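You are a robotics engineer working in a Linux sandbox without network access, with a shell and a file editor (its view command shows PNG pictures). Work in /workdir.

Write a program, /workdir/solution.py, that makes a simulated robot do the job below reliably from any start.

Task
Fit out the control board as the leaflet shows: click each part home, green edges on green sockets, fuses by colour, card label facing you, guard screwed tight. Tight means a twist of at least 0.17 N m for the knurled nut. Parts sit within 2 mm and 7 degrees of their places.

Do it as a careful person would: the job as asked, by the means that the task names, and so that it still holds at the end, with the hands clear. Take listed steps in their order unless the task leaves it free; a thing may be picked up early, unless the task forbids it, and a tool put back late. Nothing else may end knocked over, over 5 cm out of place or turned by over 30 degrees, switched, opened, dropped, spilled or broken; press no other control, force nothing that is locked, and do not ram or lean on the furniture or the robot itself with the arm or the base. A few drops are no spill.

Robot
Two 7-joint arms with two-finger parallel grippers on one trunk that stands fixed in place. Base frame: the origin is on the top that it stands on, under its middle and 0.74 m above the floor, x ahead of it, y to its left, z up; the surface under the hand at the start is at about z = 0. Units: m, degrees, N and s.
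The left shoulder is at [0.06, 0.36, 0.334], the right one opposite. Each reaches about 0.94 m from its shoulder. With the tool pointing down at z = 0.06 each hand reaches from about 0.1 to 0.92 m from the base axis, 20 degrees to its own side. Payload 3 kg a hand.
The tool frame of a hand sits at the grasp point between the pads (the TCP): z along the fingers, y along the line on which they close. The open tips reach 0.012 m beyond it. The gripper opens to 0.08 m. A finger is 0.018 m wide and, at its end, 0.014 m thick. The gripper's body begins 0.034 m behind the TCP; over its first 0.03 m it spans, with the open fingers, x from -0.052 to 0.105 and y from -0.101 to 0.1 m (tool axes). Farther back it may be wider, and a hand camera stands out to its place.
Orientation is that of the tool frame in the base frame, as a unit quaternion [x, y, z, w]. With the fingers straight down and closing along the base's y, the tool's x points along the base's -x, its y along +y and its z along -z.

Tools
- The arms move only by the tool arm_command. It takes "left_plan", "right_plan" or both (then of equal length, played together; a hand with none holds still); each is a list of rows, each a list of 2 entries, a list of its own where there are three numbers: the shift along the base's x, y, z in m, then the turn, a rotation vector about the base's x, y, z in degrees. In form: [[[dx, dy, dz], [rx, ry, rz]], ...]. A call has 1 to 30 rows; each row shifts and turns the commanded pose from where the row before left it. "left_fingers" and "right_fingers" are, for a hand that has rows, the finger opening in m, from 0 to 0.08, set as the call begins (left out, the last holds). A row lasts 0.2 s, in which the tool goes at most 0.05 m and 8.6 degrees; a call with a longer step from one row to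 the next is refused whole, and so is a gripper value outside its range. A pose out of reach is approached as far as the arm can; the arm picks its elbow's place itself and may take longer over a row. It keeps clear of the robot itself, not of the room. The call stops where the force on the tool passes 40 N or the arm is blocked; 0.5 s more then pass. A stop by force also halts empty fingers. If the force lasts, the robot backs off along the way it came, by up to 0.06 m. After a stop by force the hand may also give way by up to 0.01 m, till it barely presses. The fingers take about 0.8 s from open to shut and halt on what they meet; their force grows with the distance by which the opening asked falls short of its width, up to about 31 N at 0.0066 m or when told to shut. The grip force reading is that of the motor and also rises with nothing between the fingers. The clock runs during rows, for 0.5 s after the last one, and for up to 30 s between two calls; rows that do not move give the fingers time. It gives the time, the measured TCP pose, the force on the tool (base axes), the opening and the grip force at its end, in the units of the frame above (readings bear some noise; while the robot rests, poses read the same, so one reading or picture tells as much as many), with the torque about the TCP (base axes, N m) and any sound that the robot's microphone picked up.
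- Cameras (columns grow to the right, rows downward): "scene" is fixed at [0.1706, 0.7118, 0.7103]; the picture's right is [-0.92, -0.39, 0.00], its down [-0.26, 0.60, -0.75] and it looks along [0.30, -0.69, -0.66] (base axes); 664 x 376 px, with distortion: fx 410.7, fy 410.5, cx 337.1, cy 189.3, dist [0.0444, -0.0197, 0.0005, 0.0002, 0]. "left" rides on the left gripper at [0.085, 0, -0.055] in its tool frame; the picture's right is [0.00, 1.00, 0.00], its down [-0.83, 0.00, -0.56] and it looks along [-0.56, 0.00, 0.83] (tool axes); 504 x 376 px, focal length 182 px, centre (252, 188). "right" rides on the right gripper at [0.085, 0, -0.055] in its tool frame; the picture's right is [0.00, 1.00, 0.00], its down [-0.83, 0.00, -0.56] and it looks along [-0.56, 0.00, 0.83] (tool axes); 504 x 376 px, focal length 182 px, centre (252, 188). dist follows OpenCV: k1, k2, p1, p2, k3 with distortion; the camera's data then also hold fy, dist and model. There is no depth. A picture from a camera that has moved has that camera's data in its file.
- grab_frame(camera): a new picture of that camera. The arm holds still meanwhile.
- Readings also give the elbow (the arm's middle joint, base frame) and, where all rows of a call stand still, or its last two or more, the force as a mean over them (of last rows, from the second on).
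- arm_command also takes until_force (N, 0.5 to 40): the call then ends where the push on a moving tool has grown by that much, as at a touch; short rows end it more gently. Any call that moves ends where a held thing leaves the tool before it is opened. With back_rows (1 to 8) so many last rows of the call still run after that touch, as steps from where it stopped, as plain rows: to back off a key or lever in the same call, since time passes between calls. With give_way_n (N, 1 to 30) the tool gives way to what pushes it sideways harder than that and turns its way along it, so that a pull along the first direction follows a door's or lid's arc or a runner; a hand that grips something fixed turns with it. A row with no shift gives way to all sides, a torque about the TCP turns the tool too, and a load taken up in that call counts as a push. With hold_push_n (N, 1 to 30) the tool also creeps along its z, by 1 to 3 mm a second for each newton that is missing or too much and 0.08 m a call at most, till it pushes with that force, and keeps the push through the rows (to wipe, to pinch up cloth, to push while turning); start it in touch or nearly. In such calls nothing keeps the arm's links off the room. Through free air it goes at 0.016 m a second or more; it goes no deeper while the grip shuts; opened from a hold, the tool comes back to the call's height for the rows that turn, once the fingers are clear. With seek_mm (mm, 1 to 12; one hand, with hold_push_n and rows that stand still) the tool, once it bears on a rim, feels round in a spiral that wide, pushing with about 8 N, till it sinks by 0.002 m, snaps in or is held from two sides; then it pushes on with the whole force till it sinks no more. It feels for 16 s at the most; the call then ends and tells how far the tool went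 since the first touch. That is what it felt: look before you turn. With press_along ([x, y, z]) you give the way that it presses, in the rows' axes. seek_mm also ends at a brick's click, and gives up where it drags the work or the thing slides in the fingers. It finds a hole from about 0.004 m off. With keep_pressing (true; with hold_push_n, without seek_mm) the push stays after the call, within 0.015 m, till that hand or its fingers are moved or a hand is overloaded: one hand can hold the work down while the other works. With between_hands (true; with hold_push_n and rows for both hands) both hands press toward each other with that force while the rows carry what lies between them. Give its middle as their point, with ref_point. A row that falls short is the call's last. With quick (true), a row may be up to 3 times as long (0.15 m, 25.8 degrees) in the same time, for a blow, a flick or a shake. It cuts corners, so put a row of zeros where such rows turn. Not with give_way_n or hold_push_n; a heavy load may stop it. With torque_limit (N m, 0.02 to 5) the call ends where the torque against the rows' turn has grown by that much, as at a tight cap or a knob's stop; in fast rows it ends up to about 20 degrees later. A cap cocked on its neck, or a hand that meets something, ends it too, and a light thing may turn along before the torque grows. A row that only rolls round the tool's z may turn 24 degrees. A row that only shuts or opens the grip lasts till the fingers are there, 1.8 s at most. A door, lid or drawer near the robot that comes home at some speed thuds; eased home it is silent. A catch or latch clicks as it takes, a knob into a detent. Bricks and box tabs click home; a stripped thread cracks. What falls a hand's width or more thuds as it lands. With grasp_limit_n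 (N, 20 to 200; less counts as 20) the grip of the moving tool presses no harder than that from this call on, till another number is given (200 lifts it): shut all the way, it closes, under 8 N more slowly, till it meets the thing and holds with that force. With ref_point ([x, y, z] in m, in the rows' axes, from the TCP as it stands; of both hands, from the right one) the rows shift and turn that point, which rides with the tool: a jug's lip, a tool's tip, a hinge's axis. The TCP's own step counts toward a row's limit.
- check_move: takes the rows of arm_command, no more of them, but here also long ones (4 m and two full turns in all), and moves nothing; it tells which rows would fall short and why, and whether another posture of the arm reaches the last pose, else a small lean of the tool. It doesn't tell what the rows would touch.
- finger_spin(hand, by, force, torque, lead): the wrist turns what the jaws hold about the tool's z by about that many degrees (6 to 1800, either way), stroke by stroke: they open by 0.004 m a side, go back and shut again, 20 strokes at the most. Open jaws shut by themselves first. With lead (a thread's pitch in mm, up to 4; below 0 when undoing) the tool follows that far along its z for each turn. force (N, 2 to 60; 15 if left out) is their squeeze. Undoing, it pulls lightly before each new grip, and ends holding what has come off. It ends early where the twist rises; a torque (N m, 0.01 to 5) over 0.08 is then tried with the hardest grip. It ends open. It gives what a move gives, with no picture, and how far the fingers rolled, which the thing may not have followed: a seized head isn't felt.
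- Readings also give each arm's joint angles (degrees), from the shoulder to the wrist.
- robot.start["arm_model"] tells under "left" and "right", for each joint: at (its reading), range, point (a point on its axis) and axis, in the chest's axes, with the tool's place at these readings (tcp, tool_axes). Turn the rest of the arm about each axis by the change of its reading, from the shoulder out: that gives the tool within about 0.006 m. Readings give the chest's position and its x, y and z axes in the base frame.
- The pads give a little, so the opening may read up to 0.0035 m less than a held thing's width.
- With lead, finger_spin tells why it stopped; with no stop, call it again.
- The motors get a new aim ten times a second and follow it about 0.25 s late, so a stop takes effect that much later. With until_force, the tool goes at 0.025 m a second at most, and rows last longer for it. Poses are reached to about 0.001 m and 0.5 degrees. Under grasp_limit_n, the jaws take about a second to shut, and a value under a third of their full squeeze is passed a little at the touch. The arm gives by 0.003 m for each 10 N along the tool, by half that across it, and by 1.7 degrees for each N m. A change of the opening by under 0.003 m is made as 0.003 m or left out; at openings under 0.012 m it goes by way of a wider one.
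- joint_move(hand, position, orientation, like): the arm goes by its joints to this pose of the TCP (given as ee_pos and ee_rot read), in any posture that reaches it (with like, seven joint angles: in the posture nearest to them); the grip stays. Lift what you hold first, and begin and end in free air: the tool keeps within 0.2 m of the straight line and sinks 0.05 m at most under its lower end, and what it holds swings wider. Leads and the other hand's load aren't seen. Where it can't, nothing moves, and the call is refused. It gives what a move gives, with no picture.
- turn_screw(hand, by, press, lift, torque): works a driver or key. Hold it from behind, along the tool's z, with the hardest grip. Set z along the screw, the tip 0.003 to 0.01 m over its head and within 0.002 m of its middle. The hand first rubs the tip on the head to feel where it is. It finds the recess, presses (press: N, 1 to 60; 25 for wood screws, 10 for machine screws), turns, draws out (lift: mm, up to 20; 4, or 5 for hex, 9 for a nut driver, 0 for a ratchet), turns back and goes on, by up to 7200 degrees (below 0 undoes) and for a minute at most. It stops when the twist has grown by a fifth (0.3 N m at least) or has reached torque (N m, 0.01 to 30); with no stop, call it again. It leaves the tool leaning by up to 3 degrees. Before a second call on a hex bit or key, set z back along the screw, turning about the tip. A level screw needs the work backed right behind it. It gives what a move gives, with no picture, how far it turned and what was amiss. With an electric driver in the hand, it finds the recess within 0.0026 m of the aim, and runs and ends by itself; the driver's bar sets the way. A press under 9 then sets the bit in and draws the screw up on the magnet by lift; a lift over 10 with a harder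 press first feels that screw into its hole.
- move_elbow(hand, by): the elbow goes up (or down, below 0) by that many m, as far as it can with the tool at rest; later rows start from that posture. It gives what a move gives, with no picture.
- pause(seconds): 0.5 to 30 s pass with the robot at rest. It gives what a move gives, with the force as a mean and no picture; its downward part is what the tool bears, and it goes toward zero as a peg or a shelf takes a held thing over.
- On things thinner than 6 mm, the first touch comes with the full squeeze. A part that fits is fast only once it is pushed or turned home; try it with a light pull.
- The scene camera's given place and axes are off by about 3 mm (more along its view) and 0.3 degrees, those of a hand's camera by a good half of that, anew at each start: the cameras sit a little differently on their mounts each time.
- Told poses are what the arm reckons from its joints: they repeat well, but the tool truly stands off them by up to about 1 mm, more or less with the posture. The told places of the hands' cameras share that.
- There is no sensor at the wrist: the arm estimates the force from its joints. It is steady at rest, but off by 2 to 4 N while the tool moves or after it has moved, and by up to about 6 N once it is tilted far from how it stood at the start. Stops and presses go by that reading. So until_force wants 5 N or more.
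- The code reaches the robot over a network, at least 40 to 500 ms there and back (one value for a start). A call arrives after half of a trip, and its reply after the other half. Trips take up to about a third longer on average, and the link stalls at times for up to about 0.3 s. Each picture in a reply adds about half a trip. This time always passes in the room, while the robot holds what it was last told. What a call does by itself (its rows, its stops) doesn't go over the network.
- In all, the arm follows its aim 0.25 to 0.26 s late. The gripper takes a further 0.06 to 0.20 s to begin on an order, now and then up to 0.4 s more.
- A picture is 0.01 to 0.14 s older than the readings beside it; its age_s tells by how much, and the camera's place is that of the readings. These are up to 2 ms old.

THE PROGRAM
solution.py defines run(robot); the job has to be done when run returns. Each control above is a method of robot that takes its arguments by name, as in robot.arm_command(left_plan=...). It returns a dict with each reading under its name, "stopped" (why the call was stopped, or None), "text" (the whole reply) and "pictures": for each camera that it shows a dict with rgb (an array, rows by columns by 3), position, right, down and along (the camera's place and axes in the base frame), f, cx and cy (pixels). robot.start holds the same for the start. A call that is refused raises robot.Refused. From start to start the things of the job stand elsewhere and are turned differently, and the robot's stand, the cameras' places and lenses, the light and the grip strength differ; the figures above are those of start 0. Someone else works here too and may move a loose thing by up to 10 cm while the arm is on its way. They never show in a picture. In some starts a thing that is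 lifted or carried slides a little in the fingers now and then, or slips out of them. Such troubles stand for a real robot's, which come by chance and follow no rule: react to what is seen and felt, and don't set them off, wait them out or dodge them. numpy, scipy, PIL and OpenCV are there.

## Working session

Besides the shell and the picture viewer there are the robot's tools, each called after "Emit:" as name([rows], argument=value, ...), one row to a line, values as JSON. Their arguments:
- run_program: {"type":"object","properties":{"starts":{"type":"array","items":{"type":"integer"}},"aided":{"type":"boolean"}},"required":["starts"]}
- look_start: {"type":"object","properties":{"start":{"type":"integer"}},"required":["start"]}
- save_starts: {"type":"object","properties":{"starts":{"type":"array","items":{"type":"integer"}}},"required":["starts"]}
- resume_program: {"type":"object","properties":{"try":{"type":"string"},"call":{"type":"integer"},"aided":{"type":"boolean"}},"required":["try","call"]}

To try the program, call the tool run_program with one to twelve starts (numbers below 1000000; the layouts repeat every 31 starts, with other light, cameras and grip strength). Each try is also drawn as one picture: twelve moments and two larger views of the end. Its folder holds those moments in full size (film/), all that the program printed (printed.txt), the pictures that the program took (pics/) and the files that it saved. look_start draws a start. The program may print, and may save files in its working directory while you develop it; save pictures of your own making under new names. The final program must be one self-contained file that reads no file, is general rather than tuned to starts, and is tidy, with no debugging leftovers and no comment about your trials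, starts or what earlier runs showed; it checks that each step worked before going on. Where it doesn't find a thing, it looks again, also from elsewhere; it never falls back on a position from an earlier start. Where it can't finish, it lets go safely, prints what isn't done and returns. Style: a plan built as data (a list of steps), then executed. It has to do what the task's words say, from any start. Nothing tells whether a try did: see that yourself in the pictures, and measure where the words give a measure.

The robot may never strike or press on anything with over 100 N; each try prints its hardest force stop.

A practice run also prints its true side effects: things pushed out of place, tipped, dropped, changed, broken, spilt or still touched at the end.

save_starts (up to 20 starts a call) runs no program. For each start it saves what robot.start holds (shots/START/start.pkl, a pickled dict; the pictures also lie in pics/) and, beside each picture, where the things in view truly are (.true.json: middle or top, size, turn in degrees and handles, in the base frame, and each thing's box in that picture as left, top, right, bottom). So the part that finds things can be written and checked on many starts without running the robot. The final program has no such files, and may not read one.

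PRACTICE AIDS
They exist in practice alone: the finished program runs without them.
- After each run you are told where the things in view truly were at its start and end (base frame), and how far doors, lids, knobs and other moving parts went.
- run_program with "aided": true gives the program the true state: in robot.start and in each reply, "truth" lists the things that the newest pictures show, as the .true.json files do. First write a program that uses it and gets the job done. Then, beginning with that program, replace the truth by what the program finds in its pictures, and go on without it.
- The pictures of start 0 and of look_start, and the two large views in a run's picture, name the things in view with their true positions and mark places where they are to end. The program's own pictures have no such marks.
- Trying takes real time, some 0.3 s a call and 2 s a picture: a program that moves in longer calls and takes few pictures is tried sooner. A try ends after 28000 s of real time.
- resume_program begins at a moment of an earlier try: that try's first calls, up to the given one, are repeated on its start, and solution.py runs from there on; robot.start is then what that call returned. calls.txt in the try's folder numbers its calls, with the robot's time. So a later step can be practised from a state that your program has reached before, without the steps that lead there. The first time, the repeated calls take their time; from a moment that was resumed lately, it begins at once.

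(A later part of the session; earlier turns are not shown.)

```bash
cd /workdir && cat src/h_planning.py src/f_table.py
```

```text
# ---------------------------------------------------------------- choosing how to handle a part

HOVER = 0.06            # how far the hand stands back from a part to look at it
LIFT = 0.017            # the straight lift that frees a part from its slot
BITE = 1.4 * MM         # how far the pads have to reach over a part's core
AWKWARD = 450           # the effort above which a part had better be moved to another spot first
NEVER = float('inf')


@dataclass(eq=False)
class Way:
    """How a loose part gets into a hand that can put it in its place, or first to a handier spot."""
    cost: float
    thing: Thing
    hand: str
    grasp: Grasp
    meeting: Pose = None        # the part's pose when it is passed on
    second: Grasp = None        # how the other hand then takes it
    aside: Pose = None          # the part's pose when it is put down again
    in_place: bool = False      # a nut that is on its stud already


def cheapest(ways, count):
    return sorted((way for way in ways if way.cost < NEVER), key=lambda way: way.cost)[:count]


def approach(tool):
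    """The poses at which a hand looks at a part, takes it and lifts it free."""
    return [tool.backed(HOVER), tool.backed(HOVER / 2), tool, tool.raised(LIFT), tool.backed(HOVER).raised(LIFT)]


def bite(thing, tool):
    """How far the pads reach over the thing's core."""
    core = tool.inverse() @ thing.pose @ thing.kind.core
    return np.minimum(9 * MM - abs(core[:, 0]), 12 * MM - core[:, 2]).max()


def missed(thing, tool):
    """How much of the thing's width lies beyond the pads, so that it may be squeezed out."""
    x, y, z = (tool.inverse() @ thing.pose @ thing.kind.edges).T
    between = y[(abs(x) < 9 * MM) & (z < 12.5 * MM)]
    return np.ptp(y) - (np.ptp(between) if len(between) else 0)


def astray(tool):
    """Where the tool may truly be when it is aimed at that pose."""
    return [tool.shifted(off * MM * axis) for off in (2, -2) for axis in (X, Y)]


def rough_grasps(thing):
    """Grasps with level jaws, from every side and leaning either way, good enough to move the thing to another spot."""
    corners, R = thing.pose @ thing.kind.corners, thing.pose.R
    level = R[:, np.argmin(abs(R[2]))]
    turns = [Rz(yaw + heading(level[:, None])) for yaw in ROUND]
    widths = np.array([np.ptp(corners @ turn[:, 1]) for turn in turns])
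    for (turn, width), tilt, short in itertools.product(zip(turns, widths), (0, 15, 30, 45, 55, -20), (0, 4, -4, 8)):
        across = corners @ turn[:, 1]
        middle = thing.middle + turn @ (short * MM, across.min() + width / 2 - thing.middle @ turn[:, 1], 0)
        tool = Pose(middle, turn @ Ry(tilt) @ DOWN).backed(7 * MM)
        hand = carried(hand_balls(30), [tool])[0]
        tool = tool.raised(max(0, corners[:, 2].min() - (hand[:, 2] - hand[:, 3]).min()))
        if width < 0.06 and (depth := bite(thing, tool)) > BITE:
            on_pins = 900 * (turn[:, 1] @ R[:, 2]) ** 4 * (thing.kind in (DRIVER, MODULE, BLUE_FUSE, YELLOW_FUSE))
            cost = 3 * abs(tilt) + 12 * abs(short) + (15 * (width - widths.min()) + 100 * max(3.5 * MM - depth, 0)) / MM
            yield Grasp(thing.pose.inverse() @ tool, width, cost + on_pins, width - 0.6 * widths.min(), 8 * MM)


@functools.lru_cache(maxsize=None)
def can_pass(first, second):
    """Whether one hand can come up and take a part in the second grasp while the other holds it in the first."""
    coming = carried(hand_balls(round((second.width + SPARE) / MM)), [second.pose.backed(d) for d in (0, 0.01, 0.03)])
    return clearances(coming, placed(hand_blocks(first.width + SPARE / 2), first.pose)).min() > -0.003


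@functools.lru_cache(maxsize=None)
def meetings(hand, first, second):
    """The part's poses at which both arms are at ease passing it on, the easiest first."""
    a, b = first.pose.R[:, 2], second.pose.R[:, 2]
    across = unit(b - a) * SIDES[hand]
    ahead = unit(np.cross(across, 0.01 * second.pose.R[:, 0] - a - b))
    between = Pose(second.pose.p, np.array([ahead, across, np.cross(ahead, across)]).T).inverse()
    rolls = (0, -20, -40) if a @ b > -0.7 else (0, -90, 90, 180)
    found = []
    for x, y, z, yaw, roll in itertools.product((0.28, 0.36, 0.44), np.arange(-0.24, 0.25, 0.08), (0.13, 0.2),
                                                (-30, 0, 30), rolls):
        pose = Pose((x, y, z), Rz(yaw) @ Ry(roll)) @ between
        both = [postures(hand, pose @ first.pose), postures(OTHER[hand], pose @ second.pose)]
        if all(map(len, both)):
            found.append((sum(strain(options).min() for options in both) + 500 * (z - 0.13), pose))
    return sorted(found, key=lambda item: item[0])


class Planner:
    """Chooses hands, grasps and meeting places from what is known of the table."""

    def __init__(self, table):
        self.table = table
        self.barred = []            # (hand, pose) that the arm turned out not to reach
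        self.known = {}

    def effort(self, hand, poses, opening, without=None):
        """How awkward it is for the hand to go through the poses; NEVER if it can't."""
        if any(side == hand and norm(bar.p - pose.p) < 0.02 and norm(turn_between(bar.R, pose.R)) < 10
               for side, bar in self.barred for pose in poses):
            return NEVER
        blocks, balls = self.table.blocks(without), carried(hand_balls(round(opening / MM)), poses)
        gap = clearances(balls, blocks).min()
        from_robot = clearances(balls, BASE_BLOCKS).min()
        if gap < 0 or from_robot < 0.01 or clearances(balls, TABLE_TOP).min() < -0.5 * MM:
            return NEVER
        chain = easy_chain(hand, poses)
        arm_gap = -1 if chain is None else arm_gaps(hand, chain, blocks + TABLE_TOP).min()
        if arm_gap < -0.01:
            return NEVER
        behind = max(0.08 - links(hand, chain[0])[1][0], 0)
        tight = max(0.012 - gap, 0) + max(0.015 - arm_gap, 0) + 5 * max(0.026 - from_robot, 0)
        return strain(chain).max() + 1e4 * (tight + behind / 2)

    def eased(self, thing, grasp):
        """The grasp, raised by a little if the fingertips need it to clear what the thing lies on."""
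        tool = thing.pose @ grasp.pose
        if tool.R[2, 2] > -0.55 or abs(tool.R[2, 1]) > 0.45:
            return None
        rises = [tool.raised(rise) for rise in np.arange(0, grasp.leeway + 1e-6, 0.5 * MM)]
        rises = rises[:1] + [raised for raised in rises[1:] if bite(thing, raised) > BITE]
        balls = np.vstack([hand_balls(round(width / MM)) for width in (grasp.width - grasp.slack, grasp.width + SPARE)])
        blocks = self.table.blocks(thing) + TABLE_TOP
        free = np.flatnonzero(clearances(carried(balls, rises), blocks) > 0)
        if not len(free):
            return None
        knocks = (clearances(carried(balls, astray(rises[free[0]])), blocks) <= 0).sum()
        return replace(grasp, pose=thing.pose.inverse() @ rises[free[0]], cost=grasp.cost + 10 * free[0] + 200 * knocks)

    def taking(self, hand, thing, grasp):
        return grasp.cost + self.effort(hand, approach(thing.pose @ grasp.pose), grasp.width + SPARE, thing)

    def seating(self, hand, grip, width, step):
        """(effort, seat): the best turn with which the part fits its place, when it is at grip in the hand."""
        if step.kind is NUT:
            effort, start, _ = self.stroke(hand, step)
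            return effort, step.seat @ Pose(R=Rz(heading(self.table.board.pose.R.T @ start @ grip.R)))
        found = []
        for yaw in step.kind.yaws:
            seat = step.seat @ Pose(R=Rz(yaw))
            home = self.table.board.pose @ seat @ grip.inverse()
            key = (hand, step.name, *np.round(home.R.ravel() * 20))
                self.known[key] = self.effort(hand, [home.raised(step.rim + 0.02), home.raised(0.003)], width + SPARE / 2)
            found.append((self.known[key], seat))
        return min(found, key=lambda item: item[0])

    def fitting(self, hand, grasp, step):
        return self.seating(hand, grasp.pose.inverse(), grasp.width, step)[0]

    def stroke(self, hand, step):
        """(effort, the tool's axes at the start, degrees) of the best clockwise stroke that the hand can make on a nut."""
        if (hand, step.name) not in self.known:
            grasp = NUT.fitting[0]
            tools = [(self.table.board.pose @ step.seat @ grasp.pose).turned(Rz(-yaw)) for yaw in ROUND]
            efforts = [self.effort(hand, [tool.raised(step.rim + 0.02), tool], grasp.width + SPARE) for tool in tools]
            rolls = [easiest(postures(hand, tool))[6] if effort < NEVER else 0 for tool, effort in zip(tools, efforts)]
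            found = []
            for first, count in itertools.product(range(len(ROUND)), (4, 8, 12, 16)):
                passed = np.arange(first, first + count + 1) % len(ROUND)
                wraps = abs(np.diff(np.take(rolls, passed))).max() > 60
                effort = NEVER if wraps else np.take(efforts, passed).max() + 2400 / count - 150
                found.append((effort, tools[first].R, count * ROUND[1]))
            self.known[hand, step.name] = min(found, key=lambda item: item[0])
        return self.known[hand, step.name]

    def meeting(self, hand, first, second):
        """(effort, the part's pose) of the best place to pass it on; over the bare table if that is as easy."""
        key = (hand, first, second)
            best = (NEVER, None)
            for least, pose in meetings(hand, first, second):
                if least > best[0]:
                    break
                over_board = (abs(self.table.board.pose.inverse() @ pose.p - (-0.03, 0, 0))[:2] < (0.11, 0.15)).all()
                effort = 120 * over_board + 500 * (pose.p[2] - 0.13) + sum(
                    self.effort(side, [(pose @ g.pose).backed(HOVER), pose @ g.pose], g.width + SPARE)
                    for side, g in ((hand, first), (OTHER[hand], second)))
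                best = min(best, (effort, pose), key=lambda item: item[0])
            self.known[key] = best

    def direct_ways(self, thing, step):
        """The ways in which one hand takes the thing and seats it, or passes it to the other hand for that."""
        kind = thing.kind
        for grasp in kind.fitting + kind.passing:
            eased = self.eased(thing, grasp)
            for hand in SIDES if eased else ():
                cost = self.taking(hand, thing, eased)
                if cost < NEVER and grasp in kind.fitting:
                    yield Way(cost + self.fitting(hand, grasp, step), thing, hand, eased)
                for second in kind.fitting if cost < NEVER and grasp in kind.passing else ():
                    if can_pass(grasp, second) and (onward := self.fitting(OTHER[hand], second, step)) < NEVER:
                        effort, pose = self.meeting(hand, grasp, second)
                        yield Way(cost + second.cost + 0.5 * effort + onward, thing, hand, eased, pose, second)

    def way_on_stud(self, nut, step):
        hand, grasp = min(SIDES, key=lambda hand: self.stroke(hand, step)[0]), NUT.fitting[0]
        tool = Pose(nut.pose @ grasp.pose.p, self.stroke(hand, step)[1])
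        return Way(0, nut, hand, replace(grasp, pose=nut.pose.inverse() @ tool), in_place=True)

    def free_poses(self, thing, count):
        """Poses on the bare table in which the thing lies the same way up as it does now, with room round it."""
        poses = [thing.kind.lying(Rz(yaw) @ thing.pose.R, spot)
                 for spot in self.table.free_spots(thing.middle, count) for yaw in range(0, 360, 30)]
        gaps = clearances(carried(balls_in(thing.kind.blocks), poses), self.table.blocks(thing))
        return [pose for pose, gap in zip(poses, gaps) if gap >= min(gaps.max(), 0.012)]

    def putting(self, hand, pose, grasp):
        return self.effort(hand, approach((pose @ grasp.pose).raised(0.004)), grasp.width + SPARE)

    def spare_pose(self, arm):
        """Where the arm best puts down a load that it can't seat."""
        grasp = Grasp(arm.load.pose.inverse(), arm.grasp.width)
        poses = self.free_poses(Thing(arm.load.kind, Pose(arm.pose.p, arm.restful)), 8)
        return min(poses, key=lambda pose: self.putting(arm.hand, pose, grasp) + 300 * norm(pose.p - (0.34, 0, 0)))

    def rough_takes(self, thing, hand, count=4):
        """The easiest ways in which the hand gets hold of the thing at all."""
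        found = []
        for grasp in sorted(rough_grasps(thing), key=lambda grasp: grasp.cost):
            if len(found) == count and grasp.cost > found[-1].cost:
                break
            if eased := self.eased(thing, grasp):
                risk = 120 * max(max(missed(thing, tool) for tool in astray(thing.pose @ eased.pose)) / MM - 1.5, 0)
                found = cheapest(found + [Way(self.taking(hand, thing, eased) + risk, thing, hand, eased)], count)
        return found

    def moves(self, thing):
        """The ways in which a hand moves the thing to a free spot."""
        first = [way for hand in SIDES for way in self.rough_takes(thing, hand)]
        return [replace(way, cost=way.cost + self.putting(way.hand, pose, way.grasp), aside=pose)
                for pose in self.free_poses(thing, 8) for way in first]

    def detours(self, thing, step):
        """The ways in which a hand moves the thing to a spot from which there is a direct way."""
        onward = {}
        for way in cheapest(self.moves(thing), 150):
            key = tuple(way.aside.p) if thing.kind is NUT else way.aside
            if key not in onward:
                moved = Thing(thing.kind, thing.kind.settled(way.aside))
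                onward[key] = min((direct.cost for direct in self.direct_ways(moved, step)), default=NEVER)
            yield replace(way, cost=way.cost + onward[key] + 150)

    def ways(self, things, step):
        """The easiest ways to get one of the things to its place, or else to clear its neighbour away."""
        ways = cheapest([way for thing in things for way in self.direct_ways(thing, step)], 1)
        if not ways or (ways[0].cost > AWKWARD and step.kind is not CARD):
            for thing in [way.thing for way in ways] or things:
                ways += cheapest(self.detours(thing, step), 1)
        if not ways:
            neighbours = [other for other in self.table.loose if other.kind is not CARD and other not in things
                          and any(self.table.gap(thing.middle, other) < 0.03 for thing in things)]
            ways = [way for other in neighbours for way in self.moves(other)]
        return cheapest(ways, 1)

    def best_way(self, step):
        """How to go about the step, with a part that lies on the board before any other; None if there is no way."""
        things = [thing for thing in self.table.loose if thing.kind is step.kind]
        on_board = [thing for thing in things if self.table.gap(thing.middle, self.table.board) == 0]
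        for thing in on_board:
            if step.kind is NUT and self.table.is_at_place(thing, step):
                return self.way_on_stud(thing, step)
        return next(iter(self.ways(on_board, step) or self.ways(things, step)), None)

    def bar(self, hand, pose):
        self.barred.append((hand, pose))
        self.known.clear()


# ---------------------------------------------------------------- what is on the table

TABLE_TOP = [block(400, 0, 2000, 4000, -100, 0)]
UNSEEN = [block(400, -1120, 1600, 1000, 0, 280), block(400, 1200, 1600, 1000, 0, 280)]
BEFORE_LOOKING = [block(750, 0, 400, 1400, 0, 265), block(1180, 0, 1000, 4000, 0, 1000), block(400, 0, 2000, 4000, 0, 120)]


def clutter_blocks(views, plan, unexplained, tile=20):
    """Blocks round the other things on the table, as high as the pictures allow them to be."""
    points = plan.point_at(pixel_grid(plan), 0)
    opinions = [((grown(coloured(view) | (view.seen[..., 0] < -0.55), 1) * 2 - 1) * view.clear).astype(np.float32)
                for view in views]
    heights = np.zeros(unexplained.shape)
    for z in np.arange(0.01, 0.16, 0.015):
        votes = np.array([sampled(opinion, view.project(points + z * Z)) for view, opinion in zip(views, opinions)])
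        heights[unexplained & (votes.min(0) > -0.5) & ((votes > 0.5).sum(0) > 1)] = z
    blocks = []
    for row, column in itertools.product(*[range(0, size, tile) for size in heights.shape]):
        part = np.s_[row:row + tile, column:column + tile]
        solid = points[part][heights[part] > 0] / MM
        if len(solid) > 8:
            middle, span = (solid.min(0) + solid.max(0)) / 2, np.ptp(solid, axis=0) + 4
            blocks.append(block(*middle[:2], *span[:2], 0, heights[part].max() / MM + 12))
    return blocks


class Table:
    """What is known of the things on the table."""

    def __init__(self):
        self.leaflet = self.board = self.rack = None
        self.loose, self.seated, self.clutter = [], [], BEFORE_LOOKING
        self.foreign = {}           # for each kind, the clutter that was there while no part of the kind was missing

    def things(self, without=None):
        known = (self.leaflet, self.board, self.rack, *self.seated, *self.loose)
        return [thing for thing in known if thing and thing is not without]

    def blocks(self, without=None):
        near = [b for thing in self.things(without) for b in thing.blocks]
        return MAST_BLOCKS + BASE_BLOCKS + UNSEEN + self.clutter + near

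    def context(self, without=None):
        return joined(*[thing.mesh for thing in self.things(without) if thing.kind is not LEAFLET])

    def prepare(self, view, without=None):
        """Gives the view its contrast against the bare table and against the known things on it."""
        view.seen, view.clear = contrast(view, STAND_MESH + self.leaflet.mesh)
        discount(view, self.context(without))
        return view

    def gap(self, spot, *things):
        """How far the spot is from the things, seen from above."""
        return gap_to([*spot[:2], 1.5 * MM], [b for thing in things if thing for b in thing.blocks])

    def is_at_place(self, thing, step):
        return norm(thing.pose.p - self.board.pose @ step.seat.p) < step.rim + 3 * MM

    def resting(self, thing):
        """The thing, raised if it was fitted so low that it would lie within the table or the rack's floor."""
        corners, support = thing.pose @ thing.kind.corners, 0
        if self.rack:
            support = RACK_FLOOR * MM * (abs(self.rack.pose.inverse() @ corners)[:, :2] < (0.073, 0.014)).all(1)
        return replace(thing, pose=thing.pose.raised(max((support - corners[:, 2]).max(), 0)))

    def steadied(self, views, thing, without=None):
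        """The thing; or if it is close enough to the board or the rack for that, the thing as it may lean there."""
        if thing and self.gap(thing.middle, self.board, self.rack) < 0.014:
            return lying_or_leaning(views, thing, self.context(without))
        return thing

    def survey(self, views, wanted):
        """Finds the board, the leaflet, the rack and the wanted parts, and takes all else for clutter."""
        self.rack, self.loose = None, []
        self.leaflet = Thing(LEAFLET, find_leaflet(views, self.context()))
        plan = plan_view([self.prepare(view) for view in views])
        odd = coloured(plan) & plan.clear
        self.board = self.board or believed(find_large(views, plan, BOARD, 8))
        if not self.board:
            return
        aside = covered(plan, self.board.mesh, 2)
        plan.clear &= ~aside
        if GUARD in wanted and (guard := believed(find_large(views, plan, GUARD, 6))):
            self.loose.append(self.steadied(best_views(views, guard.middle, 3), guard))
            aside |= covered(plan, guard.mesh, 2)
        aside |= grown(cv2.morphologyEx((odd & ~aside).astype(np.uint8), cv2.MORPH_OPEN, np.ones((26, 3), np.uint8)), 10)
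        plan.clear &= ~aside
        self.rack = believed(find_large(views, plan, RACK, 6))
        plan = plan_view([self.prepare(view) for view in views])
        plan.clear &= ~aside
        self.find_small(views, plan, wanted)
        known = covered(plan, self.context(), 8)
        wall = placed([block(640, 0, 1000, 4000, 0, 1000)], Pose(self.leaflet.pose.p))
        clutter = clutter_blocks(views, plan, grown(odd & ~known, 4) & ~known)
        self.foreign.update({kind: clutter for kind in wanted if not self.missing(kind, wanted)})
        self.clutter = clutter + wall

    def find_small(self, views, plan, wanted):
        """Finds the wanted parts on the table and in the rack, and the next one also where it may have fallen."""
        found = list(self.find_card(views, plan)) if CARD in wanted else []
        if wanted[0] is NUT:
            found += self.search_studs(views)
        if kinds := [kind for kind in SMALL_KINDS if kind in wanted]:
            found += self.recognise(views, kinds, small_spots(plan, coloured(plan) & plan.clear))
        self.keep([thing for thing in found if thing and thing.share > 0.5], wanted)
        if self.missing(wanted[0], wanted):
            found += self.search_strays(views, wanted[0])
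        self.keep(found, wanted)

    def missing(self, kind, wanted):
        return wanted.count(kind) - sum(thing.kind is kind for thing in self.loose)

    def keep(self, things, wanted):
        """Takes the surest of the things for the wanted parts."""
        for thing in sorted(filter(believed, things), key=lambda thing: -thing.share):
            foreign = thing.share < 0.6 and gap_to(thing.middle, self.foreign.get(thing.kind, [])) <= 0
            known = any(norm(thing.middle - other.middle) < 0.01 for other in self.loose + self.seated)
            if self.missing(thing.kind, wanted) and not (foreign or known):
                self.loose.append(self.resting(thing))

    def recognise(self, views, kinds, spots):
        for spot in spots:
            near, level = best_views(views, spot, 4), RACK_FLOOR * MM * (self.gap(spot, self.rack) == 0)
            yield self.steadied(near, recognised(near, kinds, spot, level, self.context()))

    def find_card(self, views, plan):
        """The card, standing in the rack, or else whatever on the table might be it."""
        if self.rack:
            self.rack, card = card_in_rack(views, self.rack)
            if believed(card):
                return [card]
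        striking = (abs(plan.seen[..., 0]) > 0.35) & plan.clear & ~grown(coloured(plan), 4)
        return self.recognise(views, [CARD], small_spots(plan, striking))

    def search_studs(self, views):
        """What might be a nut that has been left on a stud."""
        for y in (-POST_Y, POST_Y):
            guess = Thing(NUT, self.board.pose @ at(0, y, STUD_TOP - 2))
            near = best_views(views, guess.middle, 4)
            found = refined(near, guess, (1, 1, 3, 1), context=self.context())
            if colours_agree(near, found):
                yield found

    def search_strays(self, views, kind):
        """What might be a part of the kind that has fallen onto or against other things."""
        places = np.array(list(itertools.product(np.arange(0.04, 0.6, 0.004), np.arange(-0.5, 0.5, 0.004), [0.0])))
        supports = [b for thing in self.things(self.leaflet) for b in thing.blocks]
        places = places[clearances(np.c_[places, 0 * places[:, 0]][:, None], supports, 0.05) < 0.04]
        for spot in stray_spots([self.prepare(view) for view in views], kind, places, 3):
            near = best_views(views, spot, 5)
            found = found_tumbled(near, kind, spot, self.context())
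            if found and colours_agree(near, found):
                yield found

    def seen_again(self, view, thing):
        """The loose thing as a closer picture shows it, at or near the place where it was; None if it is gone."""
        views, context = [self.prepare(view, thing)], self.context(thing)
        if thing.kind is CARD and self.rack and norm(self.rack.pose @ CARD_IN_RACK.p - thing.pose.p) < 0.003:
            return self.seen_by_rack(views, thing)
        fits = [right_way_round(views, refined(views, thing, context=context), 8)]
        if fits[0].share < 0.55 or thing.kind is NUT:
            fits.append(recognised(views, [thing.kind], thing.middle, thing.level, context, 0.025))
        seen = max(filter(None, fits), key=lambda fit: fit.merit * (1.05 if fit is fits[0] else 1))
        return self.resting(seen) if believed(seen) or (seen.share > 0.12 and colours_agree(views, seen)) else None

    def seen_by_rack(self, views, card):
        """The card in its slot. Edge on it looks much like an empty slot, so the rack round it tells where it is."""
        in_slot = self.rack.pose.inverse() @ card.pose
        rack = believed(refined(views, self.rack, scales=(2.5, 1.6, 1.0, 0.6, 0.6), fine=2, context=card.mesh))
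        self.rack = rack or self.rack
        return rack and replace(card, pose=rack.pose @ in_slot)

    def free_spots(self, origin, count):
        """Places on the bare table with room for a part and the fingers round it, the handiest first."""
        spots = np.array(list(itertools.product(np.arange(0.16, 0.50, 0.02), np.arange(-0.42, 0.43, 0.02), [0.0])))
        spots = spots[clearances(np.c_[spots, np.full(len(spots), 0.042)][:, None], self.blocks()) > 0]
        kept = []
        for spot in sorted(spots, key=lambda spot: norm(spot - (0.34, 0, 0)) + 0.3 * norm(spot - origin)):
            if len(kept) < count and all(norm(spot - other) > 0.07 for other in kept):
                kept.append(spot)
        return kept


def believed(thing):
    """The thing, if its model explains enough of the edges round it. The board and the rack bear much else."""
    return thing if thing and thing.share > (0.15 if thing.kind in (BOARD, RACK) else 0.35) else None
```

```bash
cd /workdir && cat hook.py chaos.py sh.sh cond.py; ls runs | tail -30
```

```text
# ================= development hooks
import pickle, time, traceback, sys, builtins
np.set_printoptions(precision=4, suppress=True, linewidth=200)
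_LOG = open('log.txt', 'w', buffering=1)
_S = dict(n=0, pic=0, clock=0, depth=0, truth=None, fit=None)
def log(*a): builtins.print(f"{_S['n']:4d} {_S['clock']:6.1f} " + ' ' * _S['depth'], *a, file=_LOG)
def print(*a):
    log('PRINT', *a); builtins.print(_S['n'], *a)
def _mm(p): return '[' + ' '.join(f'{v * 1e3:.1f}' for v in p) + ']'
def attitude(R):
    axis = np.cross(-Z, R[:, 2])
    lean = unit(axis) * np.degrees(np.arctan2(norm(axis), -R[2, 2]))
    return heading(-turn_by(-lean) @ R), lean
def _att(R):
    y, l = attitude(R); return f'y{y:.0f} l{l[0]:.0f},{l[1]:.0f}'
def _d(o):
    if isinstance(o, Arm): return o.hand
    if isinstance(o, Step): return o.name
    if isinstance(o, Pose): return _mm(o.p) + _att(o.R)
    if isinstance(o, Thing): return f'{o.kind.name}{_mm(o.middle)}h{heading(o.pose.R):.0f} up{o.pose.R[2].round(2)} s{o.share:.2f}'
    if isinstance(o, Way): return f'Way({o.cost:.0f} {o.hand} {_d(o.thing)} w{o.grasp.width * 1e3:.1f} meet {_d(o.meeting)} aside {_d(o.aside)})'
    if isinstance(o, (float, np.floating)): return f'{o:.4f}'
    if isinstance(o, (bool, np.bool_, int, str)) or o is None: return str(o)
    return '.'
class Spy:
    def __init__(s, r): s.r = r; s.start = r.start; s.Refused = r.Refused; s.last = dict(r.start)
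    def __getattr__(s, name):
        def call(**k):
            _S['n'] += 1
            try: r = getattr(s.r, name)(**k)
            except s.Refused as e: log('REFUSED', name, str(e)[:200]); raise
            _S['clock'] = r.get('clock', _S['clock'])
            if name == 'grab_frame':
                c = k['camera']; _S['truth'] = r.get('truth')
                pickle.dump(dict(r['pictures'][c], truth=r.get('truth'), reads={a: b for a, b in s.last.items() if a != 'pictures'}), open(f"p{_S['n']:04d}.pkl", 'wb'))
                log('. pic', c)
            elif name == 'check_move':
                bad = [f'{a}: {b}' for a, b in r.items() if 'short' in a]
                if bad: log('. check', str(bad)[:300])
            else:
                s.last.update(r); h = k.get('hand') or ('left' if 'left_plan' in k else 'right')
                o = {a: b for a, b in k.items() if 'plan' not in a and a not in ('like', 'position', 'orientation', 'hand')}
                extra = [l for l in r['text'].split('\n') if not l.startswith(('left', 'right', 'chest', 'clock', 'stopped', 'stops so'))]
                log('.', h[0], name[:5], len(k.get(h + '_plan', ())), ' '.join(f"{a.split('_')[-1]}={b if not isinstance(b, float) else round(b, 4)}" for a, b in o.items()), '->',
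                    _d(Pose(r[h + '_ee_pos'], Rotation.from_quat(r[h + '_ee_rot']).as_matrix())), 'F', r[h + '_contact_force'], 'T', r[h + '_wrist_torque'][2], 'op', r[h + '_opening'], r[h + '_grip_force'],
                    'q', ' '.join(f'{q:.0f}' for q in r[h + '_joint angles']), (r['stopped'] or '').split(';')[0][:150], str(extra)[:300] if extra else '')
            return r
        return call
def _wrap(cls, name):
    f = getattr(cls, name)
    def g(self, *a, **k):
        log(name, *[_d(x) for x in a]); _S['depth'] += 1; t = time.process_time()
        try:
            r = f(self, *a, **k)
        finally: _S['depth'] -= 1
        if r is not None: log(name, '=', _d(r), f'cpu {time.process_time() - t:.1f}')
        if name in ('look_again', 'look_at_offer'): _err(r)
        if name == 'inspect_load': log('  load', _mm(self.load.pose.p - self.grasp.pose.inverse().p), f'sw{turn_between(self.grasp.pose.inverse().R, self.load.pose.R)[1]:.1f}', f's{self.load.share:.2f}'); _err(self.held)
        if name == 'survey':
            for t in self.table.things(): log('  found', _d(t))
        return r
    setattr(cls, name, g)
def _err(thing):
    if _S['truth']:
        t = min(_S['truth'], key=lambda t: norm(t['centre'] - thing.middle)); log('  TRUTH', t['name'], t['centre'], t.get('yaw'), t.get('tilt'), 'err', _mm(thing.middle - t['centre']))
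for _n in [n for n, f in vars(Fitter).items() if callable(f) and n not in ('__init__', 'clear_for', 'rest', 'grip_again')]: _wrap(Fitter, _n)
_wrap(Planner, 'best_way'); _wrap(Arm, 'inspect_load')
for _s in PLAN: _s.action = getattr(Fitter, _s.action.__name__)
_run = run
def run(robot):
    try: _run(Spy(robot))
    except Exception:
        log(traceback.format_exc()); builtins.print(traceback.format_exc()[-400:])
    log('END cpu', time.process_time())

# ================= forced drops (development only)
import random
_rng = random.Random()
_C = dict(mode=None)
_carry = Fitter.carry_out
def _carry_out(self, step, wanted):
    p = 0.2 if step.kind is DRIVER else 0.4
    _C['mode'] = _rng.choice(['board', 'travel']) if _rng.random() < p else None
    return _carry(self, step, wanted)
Fitter.carry_out = _carry_out
def _drop(arm):
    _C['mode'] = None; name = arm.load.kind.name; arm.load = None
    arm.set_fingers(arm.opening + 0.01); log('DROP', name); arm.set_fingers(0)
    raise Lost(f'the {name} slipped (forced)')
_swing = Arm.swing
def _swing2(self, posture):
    if self.load and _C['mode'] == 'travel' and _rng.random() < 0.6:
        _swing(self, self.joints + _rng.uniform(0.1, 0.8) * (posture - self.joints)); _drop(self)
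    return _swing(self, posture)
Arm.swing = _swing2
_aim = Fitter.aim
def _aim2(self, arm, step):
    r = _aim(self, arm, step)
    if _C['mode'] == 'board':
        if step.kind is not NUT or _rng.random() < 0.6: arm.shift((_rng.uniform(-0.02, 0.02), _rng.uniform(-0.02, 0.02), 0.015))
        else: arm.move_to(r.raised(0.012))
        _drop(arm)
    return r
Fitter.aim = _aim2
#!/bin/sh
# sh.sh run from to [width]
awk -v a=$2 -v b=$3 '$1>=a && $1<=b' runs/$1/log.txt | grep -v -E "  found |\. pic|best_way [a-z]+ |recover|fetch|reach_in [lr]" | sed -E "s/\['stops so far[^]]*\]//; s/ +/ /g; s/arm_c //; s/stopped in //; s/\((left|right) hand\)//; s/the force on the tool changed by as much.*/TOUCH/; s/ cpu [0-9.]+//; s/stepper //g; s/.head pan[^]]*\].,? ?//; s/ T [-0-9.]+//; s/ \[\]//; s/ along=\[0, 0, -1\]//; s/ q( -?[0-9]+){7}//" | cut -d' ' -f2,4- | cut -c1-${4:-150}
import sys,re,glob
for f in sorted(glob.glob(f'runs/{sys.argv[1]}/log.txt')):
  L=open(f).read().split('\n'); out=''; st=''
  for i,l in enumerate(L):
    m=re.match(r'\s*(\d+)\s+([\d.]+)\s+(.*)',l)
    if not m: continue
    t=m[3]; pos=re.search(r'-> (\[.*?\])',t)
    if t.startswith('aim ') and '=' not in t: out+=f'\n{f.split("start")[1][:-8]}/{m[1]} {t[4]} {t.split()[-1][:4]}'; st='aim'
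    elif t.startswith('load') and st=='aim': out+=' '+re.sub(r'\s+',' ',t)[5:]
    elif t.startswith('aim ='): out+=' A'+re.search(r'\[.*?\]',t)[0]; st=''
    elif t.startswith('gauge ='): out+=' G'+re.search(r'\[.*?\]',t)[0]
    elif t.startswith('lower ='): out+=' %.1f'%(float(t.split()[2])*1e3)
    elif ' mm=' in t: out+=' SEEK'+pos[1]+(' snap' if 'heard' in t else '')
    elif t.startswith('press ='):
        ps=[x for x in L[i-4:i] if '->' in x]; p=max(ps,key=lambda p:float(re.search(r'F \[.*?, .*?, (.*?)\]',p)[1])) if ps else [x for x in L[:i] if '->' in x][-1]
        out+=' P'+t[8]+re.search(r'-> (\[.*?\])',p)[1]+re.search(r'F (\[.*?\])',p)[1].replace(',','')
  print(out,end='')
print()
031_start159
031_start162
031_start163
031_start166
031_start167
031_start168
031_start169
031_start172
031_start174
031_start178
031_start185
032_start124
032_start146
032_start163
032_start172
033_start124
033_start163
033_start172
034_start190
034_start199
034_start200
034_start206
034_start207
034_start210
034_start211
034_start212
034_start213
034_start214
034_start215
034_start216
```

```bash
cd /workdir && cat src/d_models.py; ./py cond.py 034_start190 | grep -i modu; ./py cond.py '03[014]_*' | grep "SEEK" | cut -c1-260 | tail -30
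```

```text
# ---------------------------------------------------------------- the things (millimetres, z up from the table)

PCB_TOP, SOCKET_TOP, CARD_SLOT_TOP, POST_TOP, STUD_TOP = 14.6, 23.1, 28.6, 46, 62


def socket(material, x, y, outer, inner, top=SOCKET_TOP, sides=None):
    inside, outside = rectangle(x, y, *inner), rectangle(x, y, *outer)
    body = tube(sides or material, outside, inside, PCB_TOP, top - 0.2) + box('slot', x, y, *inner, PCB_TOP, PCB_TOP + 1)
    return body + tube(material, outside, inside, top - 0.2, top)


def socket_pair(x, y, apart):
    return joined(*[socket(colour, x, y + side * apart / 2, (23.1, 5.2), (20.7, 2.4))
                    for colour, side in (('green', 1), ('black', -1))])


DRIVER_YS = [-56, -28, 0, 28, 56]
FRONT_X, MODULE_Y, BLUE_Y, YELLOW_Y, CARD_Y, POST_Y = -58, -8, 72, 38, -62, 85
BOARD_MESH = joined(
    box('white', -28, 0, 135.2, 209.6, 0, 3.2), box('red', -28, 0, 120, 196, 13, PCB_TOP),
    box('black', -29, -29, 13.8, 13.8, PCB_TOP, 16), box('white', -30, -47, 4, 10, PCB_TOP, 17.3),
    *[socket_pair(0, y, 12.7) + rod('steel', 24, y, 7, PCB_TOP, 20.7) for y in DRIVER_YS],
    socket_pair(FRONT_X, MODULE_Y, 22.9),
    socket('blue', FRONT_X, BLUE_Y, (10, 24.4), (3.2, 16.7)), socket('yellow', FRONT_X, YELLOW_Y, (10, 24.4), (3.2, 16.7)),
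    socket('white', FRONT_X, CARD_Y, (8, 30.2), (4.3, 26.2), CARD_SLOT_TOP, 'mirror'),
    *[rod('mirror', 0, y, 10.2, PCB_TOP, POST_TOP - 0.2, 6) + rod('brass', 0, y, 10.2, POST_TOP - 0.2, POST_TOP, 6)
      + rod('steel', 0, y, 6, POST_TOP, STUD_TOP) + box('white', -28, np.sign(y) * 116, 23.2, 21.6, 0, 3.2)
      for y in (-POST_Y, POST_Y)])
BOARD_BLOCKS = [
    block(-28, 0, 138, 212, 0, 3), block(-28, 0, 26, 256, 0, 3), block(-28, 0, 120, 196, 0, 16),
    block(0, 0, 24, 130, 0, SOCKET_TOP), block(24, 0, 8, 120, 0, 20.7), block(FRONT_X, MODULE_Y, 24, 29, 0, SOCKET_TOP),
    block(FRONT_X, 55, 10, 59, 0, SOCKET_TOP), block(FRONT_X, CARD_Y, 8, 30.2, 0, CARD_SLOT_TOP),
    *[block(0, y, 0, 0, 0, STUD_TOP, 5) for y in (-POST_Y, POST_Y)]]

RACK_FLOOR = 4.8
RACK_SLOTS = [(-50, 17, 12.5), (0, 17, 12.5), (50, 26, 18)]          # x, length, top
RACK_MESH = joined(box('white', 0, 0, 150, 32, 0, RACK_FLOOR), *[
    tube('white', rectangle(x, 0, long + 6, 10), rectangle(x, 0, long, 3), RACK_FLOOR, top, 'slot')
    for x, long, top in RACK_SLOTS])
CARD_IN_RACK = at(50, 0, RACK_FLOOR)
RACK_BLOCKS = [block(0, 0, 150, 32, 0, RACK_FLOOR)] + [block(x, 0, long + 6, 10, 0, top) for x, long, top in RACK_SLOTS]

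LEAFLET_FACE = at(-96.5, 0, 0, Ry(30))          # its z runs up the sheet, which leans away
LEAFLET_MESH = box('white', 1, 0, 2, 420, 0, 306).placed(LEAFLET_FACE) + box('white', 76, 0, 41, 420, 0, 265)
LEAFLET_BLOCKS = placed([block(22, 0, 56, 440, 0, 312)], LEAFLET_FACE) + [block(76, 0, 60, 440, 0, 270)]
LEAFLET_PICTURES = [(136, 224, 100, 55), (0, 220, 82, 42), (-155, 217, 88, 45), (139, 130, 110, 55), (19, 130, 95, 52),
                    (-135, 125, 66, 32), (136, 34, 66, 32), (0, 48, 98, 50), (-135, 43, 98, 55)]

STAND_MESH = joined(
    rod('black', 0, 0, 98, 0, 70, 12), box('black', -28, 0, 186, 48, 70, 104), rod('black', 0, 0, 50, 104, 500),
    *[rod('white', 50, y, 170, 0, 420, 12) + box('white', -20, y, 150, 190, 0, 20) for y in (-360, 360)])
MAST_BLOCKS = [block(0, 0, 0, 0, 0, 84, 50), block(-28, 0, 186, 48, 84, 104), block(0, 0, 0, 0, 0, 1000, 27)]
BASE_BLOCKS = [b for y in (-360, 360) for b in (block(20, y, 80, 0, 0, 140, 72), block(-20, y, 150, 190, 0, 20),
                                                block(60, y, 0, 0, 140, 400, 70))]


def pin_rows(apart):
    """The green and the black pin row of a plug-in part."""
    return joined(*[
        joined(box(colour, x, 0, 2.6, 20.4, 6, 8.2), box(colour, x, 0, 2.5, 20.4, 10.2, 12.1),
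               *[box('pin', x, (i - 3.5) * 2.54, 0.9, 0.9, 0, 6) for i in range(8)])
        for colour, x in (('green', -apart / 2), ('black', apart / 2))])


def fuse_mesh(colour):
    return joined(box(colour, 0, 0, 18, 4, 6.4, 17), box(colour, 0, 0, 19, 5.2, 17, 19.4),
                  *[box('steel', x, 0, 5.3, 0.8, 0, 6.4) for x in (-4.7, 4.7)])


DRIVER_MESH = joined(
    pin_rows(12.7), box('white', 0, 0, 15.2, 20.6, 8.2, 10.2), box('mint', -7.65, 0, 0.1, 20.4, 8.2, 10.2),
    box('blue', 0, 0, 9, 13.2, 10.2, 13.8), *[box('blue', 0, i * 3, 9, 1.2, 13.8, 23.9) for i in range(-2, 3)])
MODULE_MESH = joined(pin_rows(22.9), box('navy', 0, 0, 25.4, 32, 8.2, 10.2), box('steel', 0, -3, 17, 16.2, 10.2, 12.7))
CARD_MESH = box('black', 0, 0, 24, 2.1, 0, 32) + box('label', 0, -1.1, 21, 0.1, 8.5, 30.5)
NUT_MESH = joined(*[tube('brass', circle(0, 0, wide, 16), circle(0, 0, 6.1, 16), z0, z1, 'slot')
                    for wide, z0, z1 in ((12, 0, 4.5), (23.8, 4.5, 14.3))])
GUARD_MESH = joined(
    *[box('teal', 0, y, 155, 4.5, 0, 10) for y in (-16.75, 16.75)],
    *[box('teal', x, 0, 3.7, 29, 0, 10) for x in (-75.65, -42.5, -14.2, 14.2, 42.5, 75.65)],
    *[tube('teal', circle(x, 0, 22.6), circle(x, 0, 7.5), 0, 10) for x in (-POST_Y, POST_Y)])


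CAMERA = at(85, 0, -55, np.array([[0, 1, 0], [-0.827, 0, -0.5622], [-0.5622, 0, 0.827]]).T)     # in the tool frame


def pads_mesh(opening):
    return joined(*[box('pad', 0, side * (opening / 2 / MM + 7), 18, 14, -7, 11) for side in (-1, 1)])


def knuckles_mesh(opening):
    """The rest of what a hand's camera sees of that hand, in the tool frame."""
    return joined(box('white', 0, 0, 42, 200, -90, -34),
                  *[box('white', 0, side * (opening / 2 / MM + 16), 20, 21, -36, -7) for side in (-1, 1)])


def hand_blocks(opening):
    """The fingers, body, camera, camera mount and flange, in the tool frame."""
    gap = opening / 2 / MM
    fingers = [block(0, side * (gap + out), 18, thick, z0, z1) for side in (-1, 1)
               for out, thick, z0, z1 in ((7, 14, -7, 12), (12, 16, -20, -7), (17, 20, -36, -20))]
    body = [block(0, 0, 48, 204, -66, -33), block(0, 0, 62, 204, -106, -62), block(0, 0, 96, 96, -160, -104)]
    return fingers + body + placed([block(0, 0, 48, 48, -28, 2)], CAMERA) + [block(55, 0, 70, 46, -95, -58), block(-37, 0, 30, 44, -90, -41)]


@dataclass(eq=False)
class Grasp:
    """The tool's pose in a part's frame, and the part's width between the jaws."""
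    pose: Pose
    width: float
    cost: float = 0.0
    slack: float = 0.0          # how much narrower it may get as it turns square to the pads
    leeway: float = 3 * MM      # how much higher it may be taken


def grasp(tcp, along, camera, width, cost=0.0):
    """A grasp with the fingers pointing along one axis and the camera standing out toward another."""
    return Grasp(at(*tcp, np.array([camera, np.cross(along, camera), along]).T), width * MM, cost)


def grasps_from_above(z, width, yaws=(0, 180), tilt=0):
    """Grasps with the TCP at the height z, closing along the part's y, leaning about a point near the pads' middle."""
    return [Grasp(at(0, 0, z - 4, Rz(yaw) @ Ry(tilt) @ DOWN).backed(4 * MM), width * MM, 1.5 * abs(tilt)) for yaw in yaws]


def grasps_from_beside(axis, reach, z, width, lean=0):
    """Grasps of a part's lower end from either side, which leave its top to the other hand."""
    c, s = np.cos(np.radians(lean)), np.sin(np.radians(lean))
    return [grasp(out * reach + z * Z, s * Z - c * out, -c * Z - s * out, width) for out in (axis, -axis)]


def grasps_from_below(axis, z, width):
    return [grasp(z * Z, Z, side * np.cross(axis, Z), width, 20) for side in (1, -1)]


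@dataclass(eq=False)
class Kind:
    """A kind of thing. A part's frame has z up from its lower end as it sits on the board."""
    name: str
    mesh: Mesh
    rests: list                                     # (way it can lie, degrees after which it looks the same again)
    fitting: list = field(default_factory=list)     # grasps in which it can be put in its place
    passing: list = field(default_factory=list)     # grasps from which the other hand can take it in one of those
    yaws: tuple = (0,)                              # the turns with which it fits its place
    blocks: list = None

    def __post_init__(self):
        self.corners = np.unique(self.mesh.quads.reshape(-1, 3), axis=0)
        self.middle = (self.corners.min(0) + self.corners.max(0)) / 2
        size, quads = np.ptp(self.corners, axis=0), self.mesh.quads
        self.edges = np.unique(np.linspace(quads, np.roll(quads, 1, axis=1), 9).reshape(-1, 3).round(4), axis=0)
        self.core = self.middle + size * list(itertools.product(np.linspace(-0.25, 0.25, 5), repeat=3))
        self.blocks = self.blocks or [Block(Pose(self.middle), size / 2)]

    def settled(self, pose):
        """The pose in which it comes to rest when it is let go on the table."""
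        R = pose.R
        up = max((Rz(yaw) @ rest[2] for rest, _ in self.rests for yaw in self.yaws), key=lambda up: up @ R[2])
        tipping = turn_by(np.degrees(np.arccos(min(up @ R[2], 1))) * unit(np.cross(up, R[2])))
        return self.lying(R @ tipping if up @ R[2] > 0.5 else R, pose @ self.middle)

    def lying(self, R, spot, level=0.0):
        """Its pose when it rests at that level, turned by R, with its middle over the spot."""
        x, y = np.asarray(spot[:2]) - (R @ self.middle)[:2]
        return Pose((x, y, level - (self.corners @ R[2]).min()), R)


ROUND = tuple(range(0, 360, 15))

DRIVER = Kind(
    'stepper driver', DRIVER_MESH,
    [(R, 360) for R in (Ry(105) @ Rz(180), Ry(105), UPRIGHT, Rx(180), Rx(105), Rx(-105))],
    grasps_from_above(26.5, 12.5),
    grasps_from_beside(X, 7.2, 3.4, 20.4) + grasps_from_beside(Y, 6, 1.8, 15.2, 5) + grasps_from_below(Y, 0.4, 20.4))
BLUE_FUSE, YELLOW_FUSE = (Kind(
    colour + ' fuse', fuse_mesh(colour), [(Rx(87), 360), (UPRIGHT, 180), (Ry(88), 360)],
    grasps_from_above(26.2, 4.6), grasps_from_beside(Y, 10, 2.6, 17.5, 2) + grasps_from_beside(X, 7, 2, 4.6),
    (0, 180))
    for colour in ('blue', 'yellow'))
MODULE = Kind(
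    'wireless module', MODULE_MESH, [(R, 360) for R in (UPRIGHT, Rx(180), Ry(88), Ry(-88))],
    grasps_from_above(17.7, 31.6), grasps_from_below(X, 0, 25.6))
CARD = Kind(
    'memory card', CARD_MESH, [(Rx(90), 180), (Rx(-90), 360)],
    [grasp for tilt in (0, 15, -15, 30, -30, 45) for grasp in grasps_from_above(31.2 + abs(tilt) / 15, 2.1, tilt=tilt)],
    grasps_from_beside(Y, 12, 7, 24, 2))
GUARD = Kind('guard', GUARD_MESH, [(UPRIGHT, 180)], grasps_from_above(14.5, 37.6), yaws=(0, 180))
NUT = Kind(
    'knurled nut', NUT_MESH, [(UPRIGHT, 1), (Rx(180), 1), (Ry(90), 360)], grasps_from_above(14.5, 24.6, ROUND),
    grasps_from_beside(X, 8, 5, 24.6, 30) + grasps_from_below(X, 0, 24.6) + grasps_from_below(Y, 0, 24.6),
    blocks=[block(0, 0, 0, 0, 0, 14, 12.4)])
SMALL_KINDS = [DRIVER, BLUE_FUSE, YELLOW_FUSE, MODULE, NUT]
BOARD = Kind('board', BOARD_MESH, [(UPRIGHT, 360)], blocks=BOARD_BLOCKS)
RACK = Kind('rack', RACK_MESH, [(UPRIGHT, 180)], blocks=RACK_BLOCKS)
LEAFLET = Kind('leaflet', LEAFLET_MESH, [(UPRIGHT, 360)], blocks=LEAFLET_BLOCKS)


@dataclass(eq=False)
class Thing:
    kind: Kind
    pose: Pose
    share: float = 1.0          # of the edges round it that its model explains
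    amount: float = 0.0

    @property
    def mesh(self):
        return self.kind.mesh.placed(self.pose)

    @property
    def blocks(self):
        return placed(self.kind.blocks, self.pose)

    @property
    def middle(self):
        return self.pose @ self.kind.middle

    @property
    def level(self):
        """How high above the table it rests."""
        lowest = (self.pose @ self.kind.corners)[:, 2].min()
        return lowest if lowest > 2 * MM else 0.0

    @property
    def merit(self):
        """The evidence for it, marked down unless it lies in its usual way."""
        return self.amount * (1.0 if self.pose.R[2] @ self.kind.rests[0][0][2] > 0.9 else 0.85)
190/486 r modu [0.7 0.1 -0.1] sw0.0 s0.72 A[185.4 80.5 33.8] 6.6 G[185.4 81.1 34.4] 5.1 SEEK[184.7 80.9 35.6] snap PT[185.5 81.3 39.5][-0.3 -1.8 5.7]
125/399 r fuse [-0.0 -0.1 -0.1] sw0.7 s0.70 A[284.8 179.4 40.9] 8.3 G[284.8 177.3 42.8] 5.4 SEEK[285.2 178.4 46.6] PT[285.4 179.3 45.1][-5.3 -10.3 23.7]
127/525 r card [2.7 -0.1 2.6] sw0.3 s0.20 A[284.1 -15.5 47.8] 12.7 G[284.1 -15.4 46.8] 13.5 SEEK[284.4 -18.9 50.2] PT[284.5 -18.7 48.5][3.5 -2.7 6.3]
130/600 r modu [0.6 -0.0 1.0] sw1.2 s0.59 A[285.0 182.7 35.3] 5.9 G[285.0 182.7 35.2] 5.1 SEEK[285.2 182.3 36.2] snap PT[285.3 182.3 40.3][1.0 -0.8 6.7]
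139/418 r fuse [-0.3 -0.0 -0.2] sw0.3 s0.52 A[284.9 61.6 42.5] 6.1 G[284.9 61.9 42.2] 6.3 SEEK[285.4 62.7 45.8] PT[285.5 62.5 45.6][-4.5 -7.4 26.5]
139/561 l guar [-1.0 -0.2 -1.4] sw-0.0 s0.44 A[343.9 -9.1 59.3] 9.6 SEEK[343.1 -9.6 58.9]
142/449 r fuse [-0.2 -0.1 0.3] sw-0.4 s0.54 A[284.3 62.0 42.8] 7.0 G[284.3 61.4 43.4] 5.8 SEEK[284.8 61.9 46.4] PT[284.5 62.0 45.8][-0.8 -9.0 27.3]
142/790 l guar [-0.6 0.0 -1.7] sw-0.5 s0.47 A[343.3 -8.8 59.0] 5.6 SEEK[342.8 -10.9 58.0]
156/403 r fuse [1.6 -0.0 -1.0] sw1.3 s0.67 A[284.1 179.6 40.9] 8.0 G[284.1 177.9 42.5] 5.8 SEEK[284.4 177.7 45.7] PT[285.4 177.5 45.0][-3.4 -10.3 30.1]
156/518 l guar [-0.1 -0.1 -0.8] sw-0.3 s0.41 A[343.7 141.0 59.9] 11.4 SEEK[342.9 140.3 59.9]
162/605 r fuse [-0.0 -0.2 -0.2] sw1.0 s0.58 A[233.6 178.2 41.6] 6.6 G[233.6 178.0 41.8] 6.6 SEEK[233.5 178.3 45.7] PF[233.9 178.4 45.6][3.8 -11.1 32.5]
162/625 r fuse [0.1 -0.4 -0.4] sw1.6 s0.57 A[233.6 178.2 41.3] 6.5 G[233.6 178.0 41.4] 5.7 SEEK[233.5 176.2 46.1] PT[233.8 176.6 44.8][2.5 -2.9 18.6]
163/399 r fuse [0.3 -0.2 1.0] sw1.7 s0.69 A[284.4 128.0 41.5] 8.1 G[284.4 126.1 43.2] 5.4 SEEK[284.2 126.9 46.7] PT[284.2 126.9 46.5][0.5 1.4 17.3]
163/428 r modu [0.3 0.0 0.1] sw0.3 s0.57 A[283.9 82.7 34.0] 6.9 G[283.9 81.6 34.9] 5.1 SEEK[284.2 81.9 36.1] snap PT[283.8 81.7 40.0][-0.3 2.9 6.6]
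163/477 l guar [-0.2 -0.2 -1.8] sw0.1 s0.42 A[343.1 91.2 58.7] 12.7 SEEK[342.7 90.4 58.1]
168/95 r E0 [0.6 0.1 -0.6] sw0.1 s0.77 A[342.2 163.3 42.2] 6.1 G[342.2 163.2 42.3] 6.0 SEEK[341.8 166.2 42.0] PF[342.3 167.4 38.5][-2.7 -3.5 32.8]
174/387 r fuse [-0.6 0.0 -0.6] sw0.8 s0.55 A[284.6 262.2 42.4] 7.5 G[284.7 261.0 43.5] 5.6 SEEK[285.0 260.9 47.6] PT[285.1 260.9 46.3][-0.3 -11.5 29.5]
174/577 r modu [0.6 0.0 -1.0] sw-0.0 s0.60 A[284.8 183.5 33.7] 6.6 G[284.8 182.9 34.3] 5.3 SEEK[285.3 182.6 35.5] snap PT[285.0 182.5 39.6][-0.7 -0.3 4.4]
185/917 l guar [-0.2 -0.2 -0.6] sw-0.3 s0.43 A[344.2 90.1 60.5] 12.4 SEEK[342.9 90.1 60.4]
190/390 r fuse [0.3 0.1 0.4] sw1.6 s0.45 A[184.2 162.2 42.5] 6.3 G[184.2 162.3 42.4] 5.6 SEEK[184.3 162.6 45.6] PT[184.5 162.6 45.5][0.7 -9.6 25.4]
190/486 r modu [0.7 0.1 -0.1] sw0.0 s0.72 A[185.4 80.5 33.8] 6.6 G[185.4 81.1 34.4] 5.1 SEEK[184.7 80.9 35.6] snap PT[185.5 81.3 39.5][-0.3 -1.8 5.7]
199/497 r card [1.0 -0.1 0.9] sw0.2 s0.18 A[284.3 131.2 47.2] 12.6 G[284.3 131.6 46.1] 14.0 SEEK[284.6 129.1 46.0] snap PT[284.4 131.9 60.1][-0.6 -2.0 7.7]
206/346 r fuse [-0.5 0.6 -0.8] sw1.0 s0.52 A[285.0 60.5 42.4] 5.9 G[285.0 61.1 41.9] 5.4 SEEK[285.3 61.4 46.6] PT[285.6 61.0 45.5][-1.5 -7.0 25.6]
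206/467 r card [2.1 0.1 1.6] sw1.3 s0.28 A[284.6 -66.5 48.5] 11.9 G[284.6 -66.2 46.7] 13.4 SEEK[285.4 -68.5 50.8] PT[285.6 -68.5 49.8][-3.7 -0.5 15.1]
207/429 r fuse [1.0 -0.1 0.2] sw1.2 s0.70 A[284.6 128.9 43.2] 6.8 G[284.6 128.4 43.6] 5.4 SEEK[285.2 128.9 47.7] PT[285.4 128.5 45.9][-3.0 -10.0 31.2]
210/565 r modu [-0.7 -0.0 0.5] sw-0.2 s0.63 A[285.9 -18.0 35.1] 6.0 G[285.9 -17.9 35.1] 5.1 SEEK[285.2 -17.8 37.6] PT[285.3 -17.8 34.9][-2.9 0.9 15.9]
211/350 r fuse [0.3 -0.0 2.2] sw1.5 s0.56 A[284.4 62.5 44.2] 6.1 G[284.4 62.7 43.9] 6.6 SEEK[284.7 62.2 44.5] snap PT[284.2 62.9 50.5][-2.0 -3.5 6.9]
212/501 r modu [-0.5 0.0 -0.1] sw0.3 s0.58 A[284.2 31.5 33.7] 6.4 G[284.2 31.0 34.1] 5.2 SEEK[284.7 31.4 35.2] snap PT[284.8 31.5 39.3][0.4 -3.3 5.8]
213/414 r fuse [-0.5 -0.1 1.1] sw0.7 s0.57 A[283.3 60.2 43.0] 6.5 G[283.3 60.1 43.1] 6.5 SEEK[283.9 61.0 45.3] PT[284.2 61.0 42.7][-3.3 -0.2 19.8]
215/424 r fuse [0.1 -0.0 2.3] sw0.3 s0.58 A[283.9 62.7 44.6] 6.8 G[283.9 62.3 45.0] 6.3 SEEK[285.2 62.8 45.6] PT[285.2 62.9 45.6][-1.1 -2.5 12.0]
216/940 r modu [0.0 0.1 0.0] sw0.4 s0.54 A[285.6 82.4 34.3] 6.3 G[285.6 82.0 34.6] 5.1 SEEK[286.1 80.0 34.4] PT[286.2 80.0 33.1][-3.3 -4.3 19.4]
```

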